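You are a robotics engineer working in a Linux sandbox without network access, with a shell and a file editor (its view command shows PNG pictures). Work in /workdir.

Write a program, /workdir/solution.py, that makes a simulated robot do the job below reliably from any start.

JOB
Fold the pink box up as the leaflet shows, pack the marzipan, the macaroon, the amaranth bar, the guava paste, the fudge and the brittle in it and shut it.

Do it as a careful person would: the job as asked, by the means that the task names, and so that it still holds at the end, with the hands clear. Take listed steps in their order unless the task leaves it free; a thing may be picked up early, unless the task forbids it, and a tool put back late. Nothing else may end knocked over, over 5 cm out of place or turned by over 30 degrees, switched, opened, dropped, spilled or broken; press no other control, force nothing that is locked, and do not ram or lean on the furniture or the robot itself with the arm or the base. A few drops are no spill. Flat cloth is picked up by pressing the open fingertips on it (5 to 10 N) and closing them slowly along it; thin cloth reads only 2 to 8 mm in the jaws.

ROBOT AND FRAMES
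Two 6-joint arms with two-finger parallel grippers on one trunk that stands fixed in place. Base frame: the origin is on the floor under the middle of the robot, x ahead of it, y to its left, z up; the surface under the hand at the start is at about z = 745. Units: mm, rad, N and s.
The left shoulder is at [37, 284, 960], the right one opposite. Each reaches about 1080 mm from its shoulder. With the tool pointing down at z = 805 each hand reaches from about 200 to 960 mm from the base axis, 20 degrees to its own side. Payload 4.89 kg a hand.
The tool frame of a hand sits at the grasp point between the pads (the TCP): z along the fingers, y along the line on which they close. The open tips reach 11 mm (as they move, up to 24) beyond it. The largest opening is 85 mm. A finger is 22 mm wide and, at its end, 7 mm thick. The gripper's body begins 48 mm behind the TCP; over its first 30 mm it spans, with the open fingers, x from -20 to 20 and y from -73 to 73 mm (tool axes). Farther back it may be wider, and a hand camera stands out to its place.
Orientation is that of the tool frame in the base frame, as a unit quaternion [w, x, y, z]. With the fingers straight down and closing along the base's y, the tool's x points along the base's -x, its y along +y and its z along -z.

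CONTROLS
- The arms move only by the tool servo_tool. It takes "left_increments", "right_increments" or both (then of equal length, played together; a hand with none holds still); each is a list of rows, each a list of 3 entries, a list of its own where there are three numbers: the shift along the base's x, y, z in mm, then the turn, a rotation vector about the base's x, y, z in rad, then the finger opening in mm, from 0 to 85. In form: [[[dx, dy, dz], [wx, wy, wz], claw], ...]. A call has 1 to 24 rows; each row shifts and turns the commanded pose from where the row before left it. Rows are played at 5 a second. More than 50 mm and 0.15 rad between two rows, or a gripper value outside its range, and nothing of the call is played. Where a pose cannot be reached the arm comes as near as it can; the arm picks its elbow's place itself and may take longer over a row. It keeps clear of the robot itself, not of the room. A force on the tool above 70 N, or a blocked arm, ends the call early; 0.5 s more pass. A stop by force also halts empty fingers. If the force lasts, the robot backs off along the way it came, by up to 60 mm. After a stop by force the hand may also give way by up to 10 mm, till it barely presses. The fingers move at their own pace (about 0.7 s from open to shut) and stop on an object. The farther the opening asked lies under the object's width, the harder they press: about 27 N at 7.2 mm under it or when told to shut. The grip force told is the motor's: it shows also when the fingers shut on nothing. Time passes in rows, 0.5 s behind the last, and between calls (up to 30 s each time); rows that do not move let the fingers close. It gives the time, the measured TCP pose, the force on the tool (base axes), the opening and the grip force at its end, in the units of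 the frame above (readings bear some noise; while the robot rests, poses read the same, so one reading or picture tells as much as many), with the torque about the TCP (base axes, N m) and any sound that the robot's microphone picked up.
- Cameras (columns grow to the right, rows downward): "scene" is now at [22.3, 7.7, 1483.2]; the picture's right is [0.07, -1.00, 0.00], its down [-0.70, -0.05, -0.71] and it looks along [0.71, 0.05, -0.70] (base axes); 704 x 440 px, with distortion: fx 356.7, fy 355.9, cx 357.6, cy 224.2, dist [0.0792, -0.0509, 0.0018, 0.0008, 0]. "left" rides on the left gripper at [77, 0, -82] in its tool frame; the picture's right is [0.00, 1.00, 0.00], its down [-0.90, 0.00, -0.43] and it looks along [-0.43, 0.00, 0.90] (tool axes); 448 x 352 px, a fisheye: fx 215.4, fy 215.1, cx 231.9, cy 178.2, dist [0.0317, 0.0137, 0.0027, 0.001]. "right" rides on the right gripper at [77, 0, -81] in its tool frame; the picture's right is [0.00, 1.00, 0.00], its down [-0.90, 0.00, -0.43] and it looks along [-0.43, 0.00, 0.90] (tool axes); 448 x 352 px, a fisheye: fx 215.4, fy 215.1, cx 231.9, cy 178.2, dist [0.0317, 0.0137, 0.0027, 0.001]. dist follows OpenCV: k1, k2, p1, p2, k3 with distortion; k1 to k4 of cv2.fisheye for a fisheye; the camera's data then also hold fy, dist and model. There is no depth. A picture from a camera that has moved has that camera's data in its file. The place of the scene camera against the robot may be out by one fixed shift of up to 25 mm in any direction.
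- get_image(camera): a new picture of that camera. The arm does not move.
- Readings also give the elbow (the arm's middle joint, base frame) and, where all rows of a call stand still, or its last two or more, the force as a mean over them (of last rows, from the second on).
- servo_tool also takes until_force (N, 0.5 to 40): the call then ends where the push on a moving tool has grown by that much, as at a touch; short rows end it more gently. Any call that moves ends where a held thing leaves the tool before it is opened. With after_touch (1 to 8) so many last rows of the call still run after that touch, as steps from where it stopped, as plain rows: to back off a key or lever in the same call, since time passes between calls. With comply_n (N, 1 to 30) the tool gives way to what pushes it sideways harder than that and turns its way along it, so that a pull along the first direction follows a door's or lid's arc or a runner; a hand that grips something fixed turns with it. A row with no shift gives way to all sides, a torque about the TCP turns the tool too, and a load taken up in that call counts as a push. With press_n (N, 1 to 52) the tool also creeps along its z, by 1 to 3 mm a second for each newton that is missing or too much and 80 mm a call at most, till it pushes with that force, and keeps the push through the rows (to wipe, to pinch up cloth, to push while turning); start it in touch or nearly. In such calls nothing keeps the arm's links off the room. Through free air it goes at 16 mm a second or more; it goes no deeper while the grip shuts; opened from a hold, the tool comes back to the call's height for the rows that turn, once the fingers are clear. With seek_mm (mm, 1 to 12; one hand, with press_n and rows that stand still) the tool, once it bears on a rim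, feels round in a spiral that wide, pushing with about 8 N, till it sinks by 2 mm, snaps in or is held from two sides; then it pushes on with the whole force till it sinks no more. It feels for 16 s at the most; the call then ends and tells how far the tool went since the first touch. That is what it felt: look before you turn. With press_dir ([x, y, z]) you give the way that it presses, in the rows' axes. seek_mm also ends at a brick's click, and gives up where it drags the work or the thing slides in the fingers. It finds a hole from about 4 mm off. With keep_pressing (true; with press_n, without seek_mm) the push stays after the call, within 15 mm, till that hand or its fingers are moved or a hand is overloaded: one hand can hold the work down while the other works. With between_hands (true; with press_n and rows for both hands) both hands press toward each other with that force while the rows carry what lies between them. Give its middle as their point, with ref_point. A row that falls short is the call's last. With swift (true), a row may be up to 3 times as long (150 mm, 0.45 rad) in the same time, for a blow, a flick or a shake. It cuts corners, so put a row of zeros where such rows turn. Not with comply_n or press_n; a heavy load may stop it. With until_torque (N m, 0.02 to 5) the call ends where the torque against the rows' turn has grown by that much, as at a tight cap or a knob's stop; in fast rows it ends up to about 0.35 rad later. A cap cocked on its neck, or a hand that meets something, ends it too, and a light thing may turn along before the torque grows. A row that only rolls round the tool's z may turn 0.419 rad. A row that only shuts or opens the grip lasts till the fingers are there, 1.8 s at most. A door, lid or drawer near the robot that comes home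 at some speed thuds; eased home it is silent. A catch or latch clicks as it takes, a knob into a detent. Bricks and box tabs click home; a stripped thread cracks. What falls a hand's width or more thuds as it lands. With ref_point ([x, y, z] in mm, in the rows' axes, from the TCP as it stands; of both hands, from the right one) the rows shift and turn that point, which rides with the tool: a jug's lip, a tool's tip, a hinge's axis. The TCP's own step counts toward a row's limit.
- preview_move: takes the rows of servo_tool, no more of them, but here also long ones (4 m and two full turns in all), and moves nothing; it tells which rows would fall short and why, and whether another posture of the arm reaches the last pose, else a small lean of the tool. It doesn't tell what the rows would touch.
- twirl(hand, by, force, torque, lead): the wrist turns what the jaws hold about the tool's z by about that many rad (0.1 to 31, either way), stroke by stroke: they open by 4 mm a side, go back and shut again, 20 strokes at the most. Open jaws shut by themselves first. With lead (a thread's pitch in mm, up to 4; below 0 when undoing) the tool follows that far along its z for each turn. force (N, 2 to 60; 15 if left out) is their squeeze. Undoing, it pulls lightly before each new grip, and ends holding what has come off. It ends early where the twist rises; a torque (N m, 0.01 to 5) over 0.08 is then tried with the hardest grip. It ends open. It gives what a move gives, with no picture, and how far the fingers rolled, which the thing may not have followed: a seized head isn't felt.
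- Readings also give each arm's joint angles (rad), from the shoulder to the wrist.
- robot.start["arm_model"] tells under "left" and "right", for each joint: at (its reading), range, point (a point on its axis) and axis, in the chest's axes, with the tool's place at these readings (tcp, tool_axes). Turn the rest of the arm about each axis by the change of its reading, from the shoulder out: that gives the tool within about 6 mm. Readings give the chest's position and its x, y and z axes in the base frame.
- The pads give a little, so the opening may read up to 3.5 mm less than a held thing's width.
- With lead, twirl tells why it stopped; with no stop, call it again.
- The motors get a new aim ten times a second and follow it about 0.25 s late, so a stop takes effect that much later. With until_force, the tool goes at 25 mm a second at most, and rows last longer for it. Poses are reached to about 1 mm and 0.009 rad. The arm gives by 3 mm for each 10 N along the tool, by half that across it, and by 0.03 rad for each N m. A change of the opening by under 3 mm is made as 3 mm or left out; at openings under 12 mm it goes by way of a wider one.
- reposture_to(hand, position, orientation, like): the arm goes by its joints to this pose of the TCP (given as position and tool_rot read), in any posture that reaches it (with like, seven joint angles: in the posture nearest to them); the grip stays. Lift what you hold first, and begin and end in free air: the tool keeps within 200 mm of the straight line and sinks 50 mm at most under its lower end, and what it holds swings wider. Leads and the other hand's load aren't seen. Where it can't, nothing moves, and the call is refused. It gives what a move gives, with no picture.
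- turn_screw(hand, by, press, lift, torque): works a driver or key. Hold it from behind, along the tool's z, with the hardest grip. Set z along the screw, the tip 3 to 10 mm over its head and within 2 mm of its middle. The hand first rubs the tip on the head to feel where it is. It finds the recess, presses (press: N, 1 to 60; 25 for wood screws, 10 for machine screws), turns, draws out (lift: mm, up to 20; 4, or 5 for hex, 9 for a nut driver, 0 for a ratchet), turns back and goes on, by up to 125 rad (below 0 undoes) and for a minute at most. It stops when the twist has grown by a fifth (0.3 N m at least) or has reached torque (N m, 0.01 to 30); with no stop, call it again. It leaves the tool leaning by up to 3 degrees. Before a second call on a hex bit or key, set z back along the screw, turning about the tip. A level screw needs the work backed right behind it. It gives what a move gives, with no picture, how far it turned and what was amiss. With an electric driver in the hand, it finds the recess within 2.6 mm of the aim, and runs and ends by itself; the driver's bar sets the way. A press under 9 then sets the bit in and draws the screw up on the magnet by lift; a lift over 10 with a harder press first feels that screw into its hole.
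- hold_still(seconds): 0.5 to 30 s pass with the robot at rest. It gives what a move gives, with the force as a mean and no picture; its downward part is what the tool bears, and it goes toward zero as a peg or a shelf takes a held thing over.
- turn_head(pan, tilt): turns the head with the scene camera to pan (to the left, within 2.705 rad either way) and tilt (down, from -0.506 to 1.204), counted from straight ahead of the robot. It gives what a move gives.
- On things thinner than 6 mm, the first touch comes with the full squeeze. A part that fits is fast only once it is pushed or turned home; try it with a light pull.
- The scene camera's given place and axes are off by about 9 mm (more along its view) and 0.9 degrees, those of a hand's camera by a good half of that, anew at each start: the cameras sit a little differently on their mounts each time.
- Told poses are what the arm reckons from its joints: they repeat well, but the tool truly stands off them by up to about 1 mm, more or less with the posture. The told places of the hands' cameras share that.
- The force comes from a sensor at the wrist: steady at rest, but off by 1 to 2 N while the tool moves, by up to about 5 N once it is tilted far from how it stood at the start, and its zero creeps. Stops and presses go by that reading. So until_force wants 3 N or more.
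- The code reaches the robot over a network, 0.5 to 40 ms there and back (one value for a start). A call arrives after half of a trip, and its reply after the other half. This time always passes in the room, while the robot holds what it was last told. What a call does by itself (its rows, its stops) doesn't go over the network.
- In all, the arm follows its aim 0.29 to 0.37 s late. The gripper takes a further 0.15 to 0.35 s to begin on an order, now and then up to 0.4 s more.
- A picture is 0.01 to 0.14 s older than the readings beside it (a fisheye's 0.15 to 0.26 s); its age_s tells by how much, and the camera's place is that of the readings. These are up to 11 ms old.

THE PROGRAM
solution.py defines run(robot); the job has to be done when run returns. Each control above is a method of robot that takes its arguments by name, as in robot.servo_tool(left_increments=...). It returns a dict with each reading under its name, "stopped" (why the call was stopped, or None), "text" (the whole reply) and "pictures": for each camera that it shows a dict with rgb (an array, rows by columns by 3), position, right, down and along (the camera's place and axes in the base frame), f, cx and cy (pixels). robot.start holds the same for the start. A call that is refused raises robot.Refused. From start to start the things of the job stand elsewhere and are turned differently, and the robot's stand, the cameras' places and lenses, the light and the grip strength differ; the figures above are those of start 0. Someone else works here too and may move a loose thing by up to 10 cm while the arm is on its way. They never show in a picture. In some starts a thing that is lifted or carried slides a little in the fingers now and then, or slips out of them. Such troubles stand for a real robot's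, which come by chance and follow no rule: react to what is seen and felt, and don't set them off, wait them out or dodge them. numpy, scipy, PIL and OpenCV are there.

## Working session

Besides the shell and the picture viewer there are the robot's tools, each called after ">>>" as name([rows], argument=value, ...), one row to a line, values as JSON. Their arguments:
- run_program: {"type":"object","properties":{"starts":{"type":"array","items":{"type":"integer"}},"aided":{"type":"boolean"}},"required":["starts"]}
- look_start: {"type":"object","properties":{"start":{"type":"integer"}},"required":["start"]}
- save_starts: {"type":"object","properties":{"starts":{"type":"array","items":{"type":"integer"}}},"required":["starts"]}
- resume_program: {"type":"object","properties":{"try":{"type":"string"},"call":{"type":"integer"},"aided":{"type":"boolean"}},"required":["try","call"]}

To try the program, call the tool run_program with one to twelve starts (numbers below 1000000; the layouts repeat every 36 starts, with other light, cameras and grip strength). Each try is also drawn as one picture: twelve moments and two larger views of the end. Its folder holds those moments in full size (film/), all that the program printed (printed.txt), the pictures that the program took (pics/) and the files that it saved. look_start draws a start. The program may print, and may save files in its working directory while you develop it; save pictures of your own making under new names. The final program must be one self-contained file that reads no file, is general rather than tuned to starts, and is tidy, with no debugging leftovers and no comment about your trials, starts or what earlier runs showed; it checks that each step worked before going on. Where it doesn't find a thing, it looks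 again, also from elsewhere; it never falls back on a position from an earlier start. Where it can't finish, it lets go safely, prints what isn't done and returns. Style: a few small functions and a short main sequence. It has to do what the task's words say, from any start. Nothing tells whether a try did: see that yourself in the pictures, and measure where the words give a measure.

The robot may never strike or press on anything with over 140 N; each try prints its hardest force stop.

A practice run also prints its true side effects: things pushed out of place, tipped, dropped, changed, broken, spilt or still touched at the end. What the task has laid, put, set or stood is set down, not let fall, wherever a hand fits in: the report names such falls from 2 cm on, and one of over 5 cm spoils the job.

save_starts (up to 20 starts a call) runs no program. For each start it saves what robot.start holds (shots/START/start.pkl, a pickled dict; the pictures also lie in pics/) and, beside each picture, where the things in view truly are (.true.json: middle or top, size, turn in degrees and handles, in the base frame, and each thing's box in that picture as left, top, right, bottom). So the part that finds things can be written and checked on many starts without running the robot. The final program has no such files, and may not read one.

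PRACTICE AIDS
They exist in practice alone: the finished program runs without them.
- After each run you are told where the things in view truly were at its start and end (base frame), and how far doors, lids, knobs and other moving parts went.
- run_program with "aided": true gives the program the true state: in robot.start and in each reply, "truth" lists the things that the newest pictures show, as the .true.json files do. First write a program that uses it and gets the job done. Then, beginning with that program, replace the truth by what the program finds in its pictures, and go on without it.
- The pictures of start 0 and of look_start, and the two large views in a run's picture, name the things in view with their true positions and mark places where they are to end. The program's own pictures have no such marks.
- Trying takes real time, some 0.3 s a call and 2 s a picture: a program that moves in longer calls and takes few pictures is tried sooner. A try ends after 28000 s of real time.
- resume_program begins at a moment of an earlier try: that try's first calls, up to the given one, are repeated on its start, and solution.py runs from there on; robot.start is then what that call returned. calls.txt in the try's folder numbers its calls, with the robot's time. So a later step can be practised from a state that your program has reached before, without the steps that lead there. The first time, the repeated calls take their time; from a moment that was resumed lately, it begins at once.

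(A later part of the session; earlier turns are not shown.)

>>> run_program(starts=[38,56,57,34,67,41,77,113], aided=true)

```text
start 38: the program ran to its end; ended at 578 s after 321 calls; force stops 0; side effects: none; picture: runs/026_start38/film.png
truly, at the start (base frame, mm): pink box middle [844.0, 224.0, 746.0], turned 16.0 degrees; marzipan middle [870.0, -107.0, 762.0], turned -111.0 degrees; pink box inside top [844.0, 225.0, 748.0], turned 16.0 degrees; macaroon middle [805.0, -76.0, 764.0], turned -118.0 degrees; amaranth bar middle [837.0, -177.0, 763.0], turned -109.0 degrees; guava paste middle [771.0, -147.0, 763.0], turned -111.0 degrees; fudge middle [803.0, -248.0, 763.0], turned -118.0 degrees; brittle middle [738.0, -217.0, 762.0], turned -109.0 degrees; pink box left back ear middle [699.0, 308.0, 746.0], turned to 0.0 degrees (shut 90.0, open 0.0); sweets board middle [804.0, -162.0, 749.0], turned 155.0 degrees; pink box left side middle [732.0, 191.0, 746.0], turned to 0.0 degrees (shut 90.0, open 0.0); pink box left lid wing middle [675.0, 426.0, 746.0], turned to 0.0 degrees (shut 90.0, open 0.0); pink box back wall middle [810.0, 341.0, 746.0], turned to -0.0 degrees (shut 90.0, open 0.0); pink box left front ear middle [766.0, 74.0, 746.0], turned to -0.0 degrees (shut 90.0, open 0.0); pink box lid middle [778.0, 452.0, 746.0], turned to -0.0 degrees (shut 90.0, open 0.0)
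truly, at the end (base frame, mm): pink box middle [811.0, 148.0, 746.0], turned 27.0 degrees; pink box wall top middle [853.0, 64.0, 796.0], turned to 92.7 degrees (shut 90.0, open 0.0); pink box front wall middle [855.0, 61.0, 772.0], turned to 89.4 degrees (shut 90.0, open 0.0); pink box lid flap middle [849.0, 71.0, 779.0], turned to 87.9 degrees (shut 90.0, open 0.0); pink box inner wall middle [851.0, 68.0, 772.0], turned to 86.5 degrees (shut 90.0, open 0.0); sweets board middle [804.0, -162.0, 749.0], turned 155.0 degrees; pink box lid middle [808.0, 154.0, 798.0], turned to 91.6 degrees (shut 90.0, open 0.0); pink box left lid wing middle [733.0, 112.0, 779.0], turned to 95.5 degrees (shut 90.0, open 0.0); pink box left side middle [729.0, 106.0, 772.0], turned to 89.5 degrees (shut 90.0, open 0.0); pink box right side middle [893.0, 189.0, 772.0], turned to 89.5 degrees (shut 90.0, open 0.0); pink box back wall middle [767.0, 235.0, 772.0], turned to 87.4 degrees (shut 90.0, open 0.0); red board middle [993.0, -40.0, 550.0], turned -90.0 degrees; teal t-shirt middle [1076.0, -362.0, 781.0], its own corners (two of the hem, then the upper outer ends) [[1081.0, -441.0, 750.0], [1072.0, -369.0, 750.0], [1174.0, -313.0, 750.0], [999.0, -417.0, 750.0]], the middle of its top edge [1099.0, -278.0, 754.0], 21% lying open; washing tray middle [1085.0, -365.0, 775.0], turned 0.0 degrees; box leaflet middle [1265.0, 88.0, 878.0], turned -75.0 degrees
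truly, parts that move: pink box left back ear turns from 90 (shut) to 0 (open) degrees: 0 at the start, -9.6 to 164.2 on the way, 88.2 at the end; pink box left side turns from 90 (shut) to 0 (open) degrees: 0 at the start, 0 to 139.2 on the way, 89.5 at the end; pink box left lid wing turns from 90 (shut) to 0 (open) degrees: 0 at the start, 0 to 168.5 on the way, 95.5 at the end; pink box back wall turns from 90 (shut) to 0 (open) degrees: -0 at the start, -2.4 to 87.4 on the way, 87.4 at the end; pink box left front ear turns from 90 (shut) to 0 (open) degrees: -0 at the start, -9.6 to 158.3 on the way, 89.6 at the end; pink box lid turns from 90 (shut) to 0 (open) degrees: -0 at the start, -1.1 to 91.6 on the way, 91.6 at the end; pink box front wall turns from 90 (shut) to 0 (open) degrees: -0 at the start, -0 to 91.4 on the way, 89.4 at the end; pink box right back ear turns from 90 (shut) to 0 (open) degrees: 0 at the start, -5.9 to 161.3 on the way, 84 at the end
The box is folded, packed and shut.

start 56: the program ran to its end; ended at 24 s after 18 calls; force stops 0; side effects: none; picture: runs/026_start56/film.png
truly, at the start (base frame, mm): pink box middle [846.0, 344.0, 746.0], turned -17.0 degrees; marzipan middle [651.0, -12.0, 762.0], turned 22.0 degrees; pink box inside top [846.0, 345.0, 748.0], turned -17.0 degrees; macaroon middle [673.0, -80.0, 764.0], turned 15.0 degrees; amaranth bar middle [725.0, 13.0, 763.0], turned 24.0 degrees; guava paste middle [747.0, -55.0, 763.0], turned 22.0 degrees; fudge middle [799.0, 38.0, 763.0], turned 15.0 degrees; brittle middle [821.0, -30.0, 762.0], turned 24.0 degrees; pink box left side middle [734.0, 378.0, 746.0], turned to 0.0 degrees (shut 90.0, open 0.0); pink box left back ear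 middle [770.0, 494.0, 746.0], turned to 0.0 degrees (shut 90.0, open 0.0); pink box left front ear middle [699.0, 261.0, 746.0], turned to -0.0 degrees (shut 90.0, open 0.0); pink box back wall middle [882.0, 460.0, 746.0], turned to -0.0 degrees (shut 90.0, open 0.0); pink box left lid wing middle [814.0, 606.0, 746.0], turned to 0.0 degrees (shut 90.0, open 0.0); sweets board middle [736.0, -21.0, 749.0], turned -72.0 degrees; pink box front wall middle [810.0, 227.0, 746.0], turned to -0.0 degrees (shut 90.0, open 0.0); pink box wall top middle [802.0, 200.0, 746.0], turned to -0.0 degrees (shut 90.0, open 0.0)
truly, at the end (base frame, mm): pink box middle [846.0, 344.0, 746.0], turned -17.0 degrees; marzipan middle [651.0, -12.0, 762.0], turned 22.0 degrees; pink box inside top [846.0, 345.0, 748.0], turned -17.0 degrees; macaroon middle [673.0, -80.0, 764.0], turned 15.0 degrees; amaranth bar middle [725.0, 13.0, 763.0], turned 24.0 degrees; guava paste middle [747.0, -55.0, 763.0], turned 22.0 degrees; fudge middle [799.0, 38.0, 763.0], turned 15.0 degrees; brittle middle [821.0, -30.0, 762.0], turned 24.0 degrees; pink box front wall middle [810.0, 227.0, 746.0], turned to -0.0 degrees (shut 90.0, open 0.0); pink box wall top middle [802.0, 200.0, 746.0], turned to -0.0 degrees (shut 90.0, open 0.0); pink box inner wall middle [794.0, 173.0, 746.0], turned to 0.0 degrees (shut 90.0, open 0.0); pink box right front ear middle [922.0, 193.0, 746.0], turned to -0.0 degrees (shut 90.0, open 0.0); sweets board middle [736.0, -21.0, 749.0], turned -72.0 degrees; pink box right side middle [958.0, 310.0, 746.0], turned to 0.0 degrees (shut 90.0, open 0.0); pink box left front ear middle [699.0, 261.0, 746.0], turned to -0.0 degrees (shut 90.0, open 0.0); box leaflet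 middle [1120.0, 224.0, 878.0], turned -103.0 degrees
truly, parts that move: pink box left side turns from 90 (shut) to 0 (open) degrees: 0 at the start, 0 to 0 on the way, 0 at the end; pink box left back ear turns from 90 (shut) to 0 (open) degrees: 0 at the start, 0 to 0 on the way, 0 at the end; pink box left front ear turns from 90 (shut) to 0 (open) degrees: -0 at the start, -0 to -0 on the way, -0 at the end; pink box back wall turns from 90 (shut) to 0 (open) degrees: -0 at the start, -0 to -0 on the way, -0 at the end; pink box left lid wing turns from 90 (shut) to 0 (open) degrees: 0 at the start, 0 to 0 on the way, 0 at the end; pink box front wall turns from 90 (shut) to 0 (open) degrees: -0 at the start, -0 to -0 on the way, -0 at the end; pink box wall top turns from 90 (shut) to 0 (open) degrees: -0 at the start, -0 to -0 on the way, -0 at the end; pink box inner wall turns from 90 (shut) to 0 (open) degrees: 0 at the start, 0 to 0 on the way, 0 at the end
Not done (the blank is not to be seen): laying the blank at the table's edge, folding the sides, folding the ears, folding the front wall, folding the back wall, folding the wings and the flap, packing the sweets, shutting the lid

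start 57: the program ran to its end; ended at 576 s after 300 calls; force stops 0; side effects: none; picture: runs/026_start57/film.png
truly, at the start (base frame, mm): pink box middle [859.0, 337.0, 746.0], turned 1.0 degrees; marzipan middle [757.0, -142.0, 762.0], turned 101.0 degrees; pink box inside top [859.0, 339.0, 748.0], turned 1.0 degrees; macaroon middle [828.0, -133.0, 764.0], turned 94.0 degrees; amaranth bar middle [747.0, -65.0, 763.0], turned 103.0 degrees; guava paste middle [818.0, -56.0, 763.0], turned 101.0 degrees; fudge middle [737.0, 13.0, 763.0], turned 94.0 degrees; brittle middle [809.0, 22.0, 762.0], turned 103.0 degrees; pink box left side middle [742.0, 334.0, 746.0], turned to 0.0 degrees (shut 90.0, open 0.0); pink box left back ear middle [740.0, 455.0, 746.0], turned to 0.0 degrees (shut 90.0, open 0.0); pink box left front ear middle [745.0, 212.0, 746.0], turned to -0.0 degrees (shut 90.0, open 0.0); pink box left lid wing middle [747.0, 576.0, 746.0], turned to 0.0 degrees (shut 90.0, open 0.0); pink box back wall middle [856.0, 459.0, 746.0], turned to -0.0 degrees (shut 90.0, open 0.0); pink box lid middle [853.0, 575.0, 746.0], turned to 0.0 degrees (shut 90.0, open 0.0); pink box front wall middle [862.0, 215.0, 746.0], turned to -0.0 degrees (shut 90.0, open 0.0); pink box wall top middle [863.0, 187.0, 746.0], turned to -0.0 degrees (shut 90.0, open 0.0)
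truly, at the end (base frame, mm): pink box middle [752.0, 218.0, 746.0], turned 23.0 degrees; pink box wall top middle [789.0, 132.0, 796.0], turned to 94.7 degrees (shut 90.0, open 0.0); pink box front wall middle [790.0, 129.0, 772.0], turned to 89.5 degrees (shut 90.0, open 0.0); pink box lid flap middle [786.0, 139.0, 780.0], turned to 88.2 degrees (shut 90.0, open 0.0); pink box inner wall middle [787.0, 135.0, 771.0], turned to 84.4 degrees (shut 90.0, open 0.0); sweets board middle [783.0, -60.0, 749.0], turned 7.0 degrees; pink box lid middle [750.0, 224.0, 799.0], turned to 91.2 degrees (shut 90.0, open 0.0); pink box left lid wing middle [672.0, 187.0, 779.0], turned to 93.9 degrees (shut 90.0, open 0.0); pink box left side middle [668.0, 182.0, 772.0], turned to 89.8 degrees (shut 90.0, open 0.0); pink box right side middle [837.0, 254.0, 772.0], turned to 89.8 degrees (shut 90.0, open 0.0); pink box back wall middle [714.0, 308.0, 772.0], turned to 87.4 degrees (shut 90.0, open 0.0); teal t-shirt middle [1026.0, -262.0, 781.0], its own corners (two of the hem, then the upper outer ends) [[1031.0, -341.0, 750.0], [1022.0, -269.0, 750.0], [1124.0, -213.0, 750.0], [949.0, -317.0, 750.0]], the middle of its top edge [1049.0, -178.0, 754.0], 21% lying open; washing tray middle [1035.0, -265.0, 775.0], turned 0.0 degrees
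truly, parts that move: pink box left side turns from 90 (shut) to 0 (open) degrees: 0 at the start, 0 to 136.9 on the way, 89.8 at the end; pink box left back ear turns from 90 (shut) to 0 (open) degrees: 0 at the start, -4.7 to 161.4 on the way, 86.9 at the end; pink box left front ear turns from 90 (shut) to 0 (open) degrees: -0 at the start, -4.7 to 158.5 on the way, 89.6 at the end; pink box left lid wing turns from 90 (shut) to 0 (open) degrees: 0 at the start, 0 to 167.5 on the way, 93.9 at the end; pink box back wall turns from 90 (shut) to 0 (open) degrees: -0 at the start, -0.1 to 87.4 on the way, 87.4 at the end; pink box lid turns from 90 (shut) to 0 (open) degrees: 0 at the start, -0.7 to 91.6 on the way, 91.2 at the end; pink box front wall turns from 90 (shut) to 0 (open) degrees: -0 at the start, -0 to 91.3 on the way, 89.5 at the end; pink box wall top turns from 90 (shut) to 0 (open) degrees: -0 at the start, -0.1 to 98 on the way, 94.7 at the end
The box is folded, packed and shut.

start 34: the program ran to its end; ended at 593 s after 325 calls; force stops 0; side effects: none; picture: runs/026_start34/film.png
truly, at the start (base frame, mm): pink box middle [800.0, 268.0, 746.0], turned 29.0 degrees; marzipan middle [783.0, -117.0, 762.0], turned 20.0 degrees; pink box inside top [799.0, 270.0, 748.0], turned 29.0 degrees; macaroon middle [803.0, -186.0, 764.0], turned 13.0 degrees; amaranth bar middle [858.0, -95.0, 763.0], turned 22.0 degrees; guava paste middle [878.0, -165.0, 763.0], turned 20.0 degrees; fudge middle [933.0, -74.0, 763.0], turned 13.0 degrees; brittle middle [953.0, -143.0, 762.0], turned 22.0 degrees; pink box left back ear middle [639.0, 317.0, 746.0], turned to 0.0 degrees (shut 90.0, open 0.0); pink box left side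 middle [698.0, 211.0, 746.0], turned to 0.0 degrees (shut 90.0, open 0.0); pink box left lid wing middle [589.0, 427.0, 746.0], turned to 0.0 degrees (shut 90.0, open 0.0); sweets board middle [868.0, -130.0, 749.0], turned -74.0 degrees; pink box back wall middle [741.0, 374.0, 746.0], turned to -0.0 degrees (shut 90.0, open 0.0); pink box left front ear middle [758.0, 104.0, 746.0], turned to -0.0 degrees (shut 90.0, open 0.0); pink box lid middle [684.0, 476.0, 746.0], turned to 0.0 degrees (shut 90.0, open 0.0); pink box front wall middle [860.0, 162.0, 746.0], turned to -0.0 degrees (shut 90.0, open 0.0)
truly, at the end (base frame, mm): pink box middle [709.0, 175.0, 746.0], turned 17.0 degrees; pink box wall top middle [736.0, 85.0, 796.0], turned to 94.4 degrees (shut 90.0, open 0.0); pink box front wall middle [737.0, 82.0, 772.0], turned to 89.5 degrees (shut 90.0, open 0.0); pink box lid flap middle [733.0, 93.0, 778.0], turned to 87.8 degrees (shut 90.0, open 0.0); pink box inner wall middle [735.0, 89.0, 771.0], turned to 84.7 degrees (shut 90.0, open 0.0); pink box lid middle [707.0, 181.0, 798.0], turned to 91.8 degrees (shut 90.0, open 0.0); sweets board middle [868.0, -130.0, 749.0], turned -74.0 degrees; pink box left lid wing middle [626.0, 154.0, 778.0], turned to 95.7 degrees (shut 90.0, open 0.0); pink box left side middle [621.0, 148.0, 772.0], turned to 89.7 degrees (shut 90.0, open 0.0); pink box right side middle [797.0, 201.0, 772.0], turned to 89.7 degrees (shut 90.0, open 0.0); pink box back wall middle [681.0, 268.0, 772.0], turned to 87.4 degrees (shut 90.0, open 0.0); teal t-shirt middle [976.0, -362.0, 781.0], its own corners (two of the hem, then the upper outer ends) [[981.0, -441.0, 750.0], [972.0, -369.0, 750.0], [1074.0, -313.0, 750.0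], [899.0, -417.0, 750.0]], the middle of its top edge [999.0, -278.0, 754.0], 21% lying open
truly, parts that move: pink box left back ear turns from 90 (shut) to 0 (open) degrees: 0 at the start, -8.2 to 160 on the way, 86.3 at the end; pink box left side turns from 90 (shut) to 0 (open) degrees: 0 at the start, -0.1 to 138.6 on the way, 89.7 at the end; pink box left lid wing turns from 90 (shut) to 0 (open) degrees: 0 at the start, 0 to 167.6 on the way, 95.7 at the end; pink box back wall turns from 90 (shut) to 0 (open) degrees: -0 at the start, -0.2 to 87.4 on the way, 87.4 at the end; pink box left front ear turns from 90 (shut) to 0 (open) degrees: -0 at the start, -8.3 to 159.3 on the way, 89.6 at the end; pink box lid turns from 90 (shut) to 0 (open) degrees: 0 at the start, -0.7 to 91.8 on the way, 91.8 at the end; pink box front wall turns from 90 (shut) to 0 (open) degrees: -0 at the start, -0 to 91.4 on the way, 89.5 at the end; pink box wall top turns from 90 (shut) to 0 (open) degrees: -0 at the start, -0.5 to 97.4 on the way, 94.4 at the end
The box is folded, packed and shut.

start 67: the program ran to its end; ended at 571 s after 311 calls; force stops 0; side effects: none; picture: runs/026_start67/film.png
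truly, at the start (base frame, mm): pink box middle [744.0, 196.0, 746.0], turned 28.0 degrees; marzipan middle [868.0, -207.0, 762.0], turned 1.0 degrees; pink box inside top [743.0, 198.0, 748.0], turned 28.0 degrees; macaroon middle [864.0, -279.0, 764.0], turned -6.0 degrees; amaranth bar middle [946.0, -212.0, 763.0], turned 3.0 degrees; guava paste middle [942.0, -284.0, 763.0], turned 1.0 degrees; fudge middle [1024.0, -217.0, 763.0], turned -6.0 degrees; brittle middle [1020.0, -289.0, 762.0], turned 3.0 degrees; pink box left back ear middle [584.0, 249.0, 746.0], turned to 0.0 degrees (shut 90.0, open 0.0); pink box left side middle [641.0, 141.0, 746.0], turned to 0.0 degrees (shut 90.0, open 0.0); pink box back wall middle [687.0, 304.0, 746.0], turned to -0.0 degrees (shut 90.0, open 0.0); pink box left lid wing middle [536.0, 360.0, 746.0], turned to 0.0 degrees (shut 90.0, open 0.0); pink box left front ear middle [698.0, 33.0, 746.0], turned to -0.0 degrees (shut 90.0, open 0.0); pink box lid middle [632.0, 407.0, 746.0], turned to -0.0 degrees (shut 90.0, open 0.0); pink box front wall middle [801.0, 89.0, 746.0], turned to -0.0 degrees (shut 90.0, open 0.0); pink box right back ear middle [790.0, 358.0, 746.0], turned to 0.0 degrees (shut 90.0, open 0.0)
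truly, at the end (base frame, mm): pink box middle [706.0, 176.0, 746.0], turned 17.0 degrees; pink box wall top middle [733.0, 86.0, 796.0], turned to 92.4 degrees (shut 90.0, open 0.0); pink box front wall middle [734.0, 83.0, 772.0], turned to 89.4 degrees (shut 90.0, open 0.0); pink box lid flap middle [730.0, 94.0, 779.0], turned to 87.9 degrees (shut 90.0, open 0.0); pink box inner wall middle [732.0, 90.0, 772.0], turned to 86.8 degrees (shut 90.0, open 0.0); pink box lid middle [703.0, 183.0, 798.0], turned to 91.6 degrees (shut 90.0, open 0.0); pink box left lid wing middle [623.0, 154.0, 778.0], turned to 94.3 degrees (shut 90.0, open 0.0); pink box left side middle [618.0, 149.0, 772.0], turned to 90.6 degrees (shut 90.0, open 0.0); pink box right side middle [793.0, 203.0, 772.0], turned to 89.5 degrees (shut 90.0, open 0.0); pink box back wall middle [677.0, 269.0, 772.0], turned to 87.4 degrees (shut 90.0, open 0.0); sweets board middle [944.0, -248.0, 749.0], turned -93.0 degrees; box leaflet middle [1082.0, 136.0, 878.0], turned -100.0 degrees
truly, parts that move: pink box left back ear turns from 90 (shut) to 0 (open) degrees: 0 at the start, -9 to 172 on the way, 88.1 at the end; pink box left side turns from 90 (shut) to 0 (open) degrees: 0 at the start, 0 to 138.9 on the way, 90.6 at the end; pink box back wall turns from 90 (shut) to 0 (open) degrees: -0 at the start, -0.1 to 87.4 on the way, 87.4 at the end; pink box left lid wing turns from 90 (shut) to 0 (open) degrees: 0 at the start, 0 to 169.3 on the way, 94.3 at the end; pink box left front ear turns from 90 (shut) to 0 (open) degrees: -0 at the start, -9.1 to 158.4 on the way, 89.6 at the end; pink box lid turns from 90 (shut) to 0 (open) degrees: -0 at the start, -0.7 to 91.6 on the way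, 91.6 at the end; pink box front wall turns from 90 (shut) to 0 (open) degrees: -0 at the start, -0.1 to 91.3 on the way, 89.4 at the end; pink box right back ear turns from 90 (shut) to 0 (open) degrees: 0 at the start, -2.1 to 160.7 on the way, 85.3 at the end
The box is folded, packed and shut.

start 41: the program ran to its end; ended at 568 s after 306 calls; force stops 0; side effects: none; picture: runs/026_start41/film.png
truly, at the start (base frame, mm): pink box middle [730.0, 310.0, 746.0], turned -28.0 degrees; marzipan middle [840.0, 6.0, 762.0], turned 10.0 degrees; pink box inside top [731.0, 311.0, 748.0], turned -28.0 degrees; macaroon middle [847.0, -65.0, 764.0], turned 3.0 degrees; amaranth bar middle [917.0, 14.0, 763.0], turned 12.0 degrees; guava paste middle [925.0, -57.0, 763.0], turned 10.0 degrees; fudge middle [995.0, 23.0, 763.0], turned 3.0 degrees; brittle middle [1003.0, -49.0, 762.0], turned 12.0 degrees; pink box left front ear middle [569.0, 257.0, 746.0], turned to -0.0 degrees (shut 90.0, open 0.0); pink box left side middle [627.0, 365.0, 746.0], turned to -0.0 degrees (shut 90.0, open 0.0); pink box wall top middle [658.0, 177.0, 746.0], turned to -0.0 degrees (shut 90.0, open 0.0); pink box inner wall middle [645.0, 153.0, 746.0], turned to 0.0 degrees (shut 90.0, open 0.0); pink box front wall middle [672.0, 202.0, 746.0], turned to -0.0 degrees (shut 90.0, open 0.0); pink box left back ear middle [685.0, 472.0, 746.0], turned to 0.0 degrees (shut 90.0, open 0.0); pink box right front ear middle [774.0, 146.0, 746.0], turned to -0.0 degrees (shut 90.0, open 0.0); teal t-shirt middle [976.0, -262.0, 781.0], its own corners (two of the hem, then the upper outer ends) [[981.0, -341.0, 750.0], [972.0, -269.0, 750.0], [1074.0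, -213.0, 750.0], [899.0, -317.0, 750.0]], the middle of its top edge [999.0, -178.0, 754.0], 21% lying open
truly, at the end (base frame, mm): pink box middle [706.0, 177.0, 746.0], turned 18.0 degrees; pink box wall top middle [735.0, 88.0, 796.0], turned to 92.4 degrees (shut 90.0, open 0.0); pink box front wall middle [736.0, 84.0, 772.0], turned to 89.4 degrees (shut 90.0, open 0.0); pink box lid flap middle [732.0, 95.0, 779.0], turned to 87.9 degrees (shut 90.0, open 0.0); pink box inner wall middle [733.0, 91.0, 772.0], turned to 86.8 degrees (shut 90.0, open 0.0); pink box lid middle [704.0, 183.0, 798.0], turned to 91.6 degrees (shut 90.0, open 0.0); sweets board middle [921.0, -21.0, 749.0], turned -84.0 degrees; pink box left lid wing middle [622.0, 154.0, 778.0], turned to 91.1 degrees (shut 90.0, open 0.0); pink box left side middle [619.0, 149.0, 772.0], turned to 91.0 degrees (shut 90.0, open 0.0); pink box right side middle [793.0, 205.0, 772.0], turned to 89.5 degrees (shut 90.0, open 0.0); pink box back wall middle [676.0, 270.0, 772.0], turned to 87.4 degrees (shut 90.0, open 0.0); teal t-shirt middle [976.0, -262.0, 781.0], its own corners (two of the hem, then the upper outer ends) [[981.0, -341.0, 750.0], [972.0, -269.0, 750.0], [1074.0, -213.0, 750.0], [899.0, -317.0, 750.0]], the middle of its top edge [999.0, -178.0, 754.0], 21% lying open; washing tray middle [985.0, -265.0, 775.0], turned 0.0 degrees
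truly, parts that move: pink box left front ear turns from 90 (shut) to 0 (open) degrees: -0 at the start, -7.5 to 157.2 on the way, 89.6 at the end; pink box left side turns from 90 (shut) to 0 (open) degrees: -0 at the start, -0 to 138.2 on the way, 91 at the end; pink box wall top turns from 90 (shut) to 0 (open) degrees: -0 at the start, -0.1 to 96.2 on the way, 92.4 at the end; pink box inner wall turns from 90 (shut) to 0 (open) degrees: 0 at the start, 0 to 110.4 on the way, 86.8 at the end; pink box front wall turns from 90 (shut) to 0 (open) degrees: -0 at the start, -0 to 91.4 on the way, 89.4 at the end; pink box left back ear turns from 90 (shut) to 0 (open) degrees: 0 at the start, -7.5 to 164.4 on the way, 88.3 at the end; pink box right front ear turns from 90 (shut) to 0 (open) degrees: -0 at the start, -5.2 to 161.9 on the way, 89.6 at the end; pink box right side turns from 90 (shut) to 0 (open) degrees: 0 at the start, 0 to 137.1 on the way, 89.5 at the end
The box is folded, packed and shut.

start 77: the program ran to its end; ended at 205 s after 201 calls; force stops 0; side effects: none; picture: runs/026_start77/film.png
truly, at the start (base frame, mm): pink box middle [730.0, 310.0, 746.0], turned -28.0 degrees; marzipan middle [840.0, 6.0, 762.0], turned 10.0 degrees; pink box inside top [731.0, 311.0, 748.0], turned -28.0 degrees; macaroon middle [847.0, -65.0, 764.0], turned 3.0 degrees; amaranth bar middle [917.0, 14.0, 763.0], turned 12.0 degrees; guava paste middle [925.0, -57.0, 763.0], turned 10.0 degrees; fudge middle [995.0, 23.0, 763.0], turned 3.0 degrees; brittle middle [1003.0, -49.0, 762.0], turned 12.0 degrees; pink box left side middle [627.0, 365.0, 746.0], turned to -0.0 degrees (shut 90.0, open 0.0); pink box left front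 ear middle [569.0, 257.0, 746.0], turned to -0.0 degrees (shut 90.0, open 0.0); pink box front wall middle [672.0, 202.0, 746.0], turned to -0.0 degrees (shut 90.0, open 0.0); pink box wall top middle [658.0, 177.0, 746.0], turned to -0.0 degrees (shut 90.0, open 0.0); pink box left back ear middle [685.0, 472.0, 746.0], turned to 0.0 degrees (shut 90.0, open 0.0); pink box back wall middle [788.0, 417.0, 746.0], turned to -0.0 degrees (shut 90.0, open 0.0); pink box inner wall middle [645.0, 153.0, 746.0], turned to 0.0 degrees (shut 90.0, open 0.0); pink box right side middle [832.0, 254.0, 746.0], turned to 0.0 degrees (shut 90.0, open 0.0)
truly, at the end (base frame, mm): pink box middle [730.0, 310.0, 746.0], turned -28.0 degrees; marzipan middle [857.0, 18.0, 762.0], turned 10.0 degrees; pink box inside top [731.0, 311.0, 748.0], turned -28.0 degrees; macaroon middle [847.0, -64.0, 764.0], turned 3.0 degrees; amaranth bar middle [917.0, 15.0, 763.0], turned 12.0 degrees; guava paste middle [926.0, -56.0, 763.0], turned 10.0 degrees; fudge middle [995.0, 23.0, 763.0], turned 3.0 degrees; brittle middle [1002.0, -48.0, 762.0], turned 12.0 degrees; sweets board middle [921.0, -21.0, 749.0], turned -84.0 degrees; pink box right front ear middle [774.0, 146.0, 746.0], turned to -0.0 degrees (shut 90.0, open 0.0); pink box inner wall middle [645.0, 153.0, 746.0], turned to 0.0 degrees (shut 90.0, open 0.0); pink box wall top middle [658.0, 177.0, 746.0], turned to -0.0 degrees (shut 90.0, open 0.0); pink box right side middle [832.0, 254.0, 746.0], turned to 0.0 degrees (shut 90.0, open 0.0); pink box front wall middle [672.0, 202.0, 746.0], turned to -0.0 degrees (shut 90.0, open 0.0); pink box left side middle [627.0, 365.0, 746.0], turned to -0.0 degrees (shut 90.0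, open 0.0); pink box left front ear middle [569.0, 257.0, 746.0], turned to -0.0 degrees (shut 90.0, open 0.0)
truly, parts that move: pink box left side turns from 90 (shut) to 0 (open) degrees: -0 at the start, -0 to -0 on the way, -0 at the end; pink box left front ear turns from 90 (shut) to 0 (open) degrees: -0 at the start, -0 to -0 on the way, -0 at the end; pink box front wall turns from 90 (shut) to 0 (open) degrees: -0 at the start, -0 to -0 on the way, -0 at the end; pink box wall top turns from 90 (shut) to 0 (open) degrees: -0 at the start, -0 to -0 on the way, -0 at the end; pink box left back ear turns from 90 (shut) to 0 (open) degrees: 0 at the start, 0 to 0 on the way, 0 at the end; pink box back wall turns from 90 (shut) to 0 (open) degrees: -0 at the start, -0 to -0 on the way, -0 at the end; pink box inner wall turns from 90 (shut) to 0 (open) degrees: 0 at the start, 0 to 0 on the way, 0 at the end; pink box right side turns from 90 (shut) to 0 (open) degrees: 0 at the start, 0 to 0 on the way, 0 at the end

start 113: the program ran to its end; ended at 204 s after 187 calls; force stops 0; side effects: none; picture: runs/026_start113/film.png
truly, at the start (base frame, mm): pink box middle [730.0, 310.0, 746.0], turned -28.0 degrees; marzipan middle [840.0, 6.0, 762.0], turned 10.0 degrees; pink box inside top [731.0, 311.0, 748.0], turned -28.0 degrees; macaroon middle [847.0, -65.0, 764.0], turned 3.0 degrees; amaranth bar middle [917.0, 14.0, 763.0], turned 12.0 degrees; guava paste middle [925.0, -57.0, 763.0], turned 10.0 degrees; fudge middle [995.0, 23.0, 763.0], turned 3.0 degrees; brittle middle [1003.0, -49.0, 762.0], turned 12.0 degrees; pink box left side middle [627.0, 365.0, 746.0], turned to -0.0 degrees (shut 90.0, open 0.0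); pink box back wall middle [788.0, 417.0, 746.0], turned to -0.0 degrees (shut 90.0, open 0.0); pink box left back ear middle [685.0, 472.0, 746.0], turned to 0.0 degrees (shut 90.0, open 0.0); pink box front wall middle [672.0, 202.0, 746.0], turned to -0.0 degrees (shut 90.0, open 0.0); pink box left front ear middle [569.0, 257.0, 746.0], turned to -0.0 degrees (shut 90.0, open 0.0); pink box wall top middle [658.0, 177.0, 746.0], turned to -0.0 degrees (shut 90.0, open 0.0); pink box right side middle [832.0, 254.0, 746.0], turned to 0.0 degrees (shut 90.0, open 0.0); pink box inner wall middle [645.0, 153.0, 746.0], turned to 0.0 degrees (shut 90.0, open 0.0)
truly, at the end (base frame, mm): pink box middle [730.0, 310.0, 746.0], turned -28.0 degrees; marzipan middle [840.0, 6.0, 762.0], turned 10.0 degrees; pink box inside top [731.0, 311.0, 748.0], turned -28.0 degrees; macaroon middle [847.0, -65.0, 764.0], turned 3.0 degrees; amaranth bar middle [917.0, 14.0, 763.0], turned 12.0 degrees; guava paste middle [929.0, -56.0, 763.0], turned 10.0 degrees; fudge middle [995.0, 23.0, 763.0], turned 3.0 degrees; brittle middle [1002.0, -49.0, 762.0], turned 12.0 degrees; sweets board middle [921.0, -21.0, 749.0], turned -84.0 degrees; pink box right front ear middle [774.0, 146.0, 746.0], turned to -0.0 degrees (shut 90.0, open 0.0); pink box left side middle [627.0, 365.0, 746.0], turned to -0.0 degrees (shut 90.0, open 0.0); pink box back wall middle [788.0, 417.0, 746.0], turned to -0.0 degrees (shut 90.0, open 0.0); pink box left back ear middle [685.0, 472.0, 746.0], turned to 0.0 degrees (shut 90.0, open 0.0); pink box front wall middle [672.0, 202.0, 746.0], turned to -0.0 degrees (shut 90.0, open 0.0); pink box left front ear middle [569.0, 257.0, 746.0], turned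 to -0.0 degrees (shut 90.0, open 0.0); pink box inner wall middle [645.0, 153.0, 746.0], turned to 0.0 degrees (shut 90.0, open 0.0)
truly, parts that move: pink box left side turns from 90 (shut) to 0 (open) degrees: -0 at the start, -0 to -0 on the way, -0 at the end; pink box back wall turns from 90 (shut) to 0 (open) degrees: -0 at the start, -0 to -0 on the way, -0 at the end; pink box left back ear turns from 90 (shut) to 0 (open) degrees: 0 at the start, 0 to 0 on the way, 0 at the end; pink box front wall turns from 90 (shut) to 0 (open) degrees: -0 at the start, -0 to -0 on the way, -0 at the end; pink box left front ear turns from 90 (shut) to 0 (open) degrees: -0 at the start, -0 to -0 on the way, -0 at the end; pink box wall top turns from 90 (shut) to 0 (open) degrees: -0 at the start, -0 to -0 on the way, -0 at the end; pink box right side turns from 90 (shut) to 0 (open) degrees: 0 at the start, 0 to 0 on the way, 0 at the end; pink box inner wall turns from 90 (shut) to 0 (open) degrees: 0 at the start, 0 to 0 on the way, 0 at the end
```

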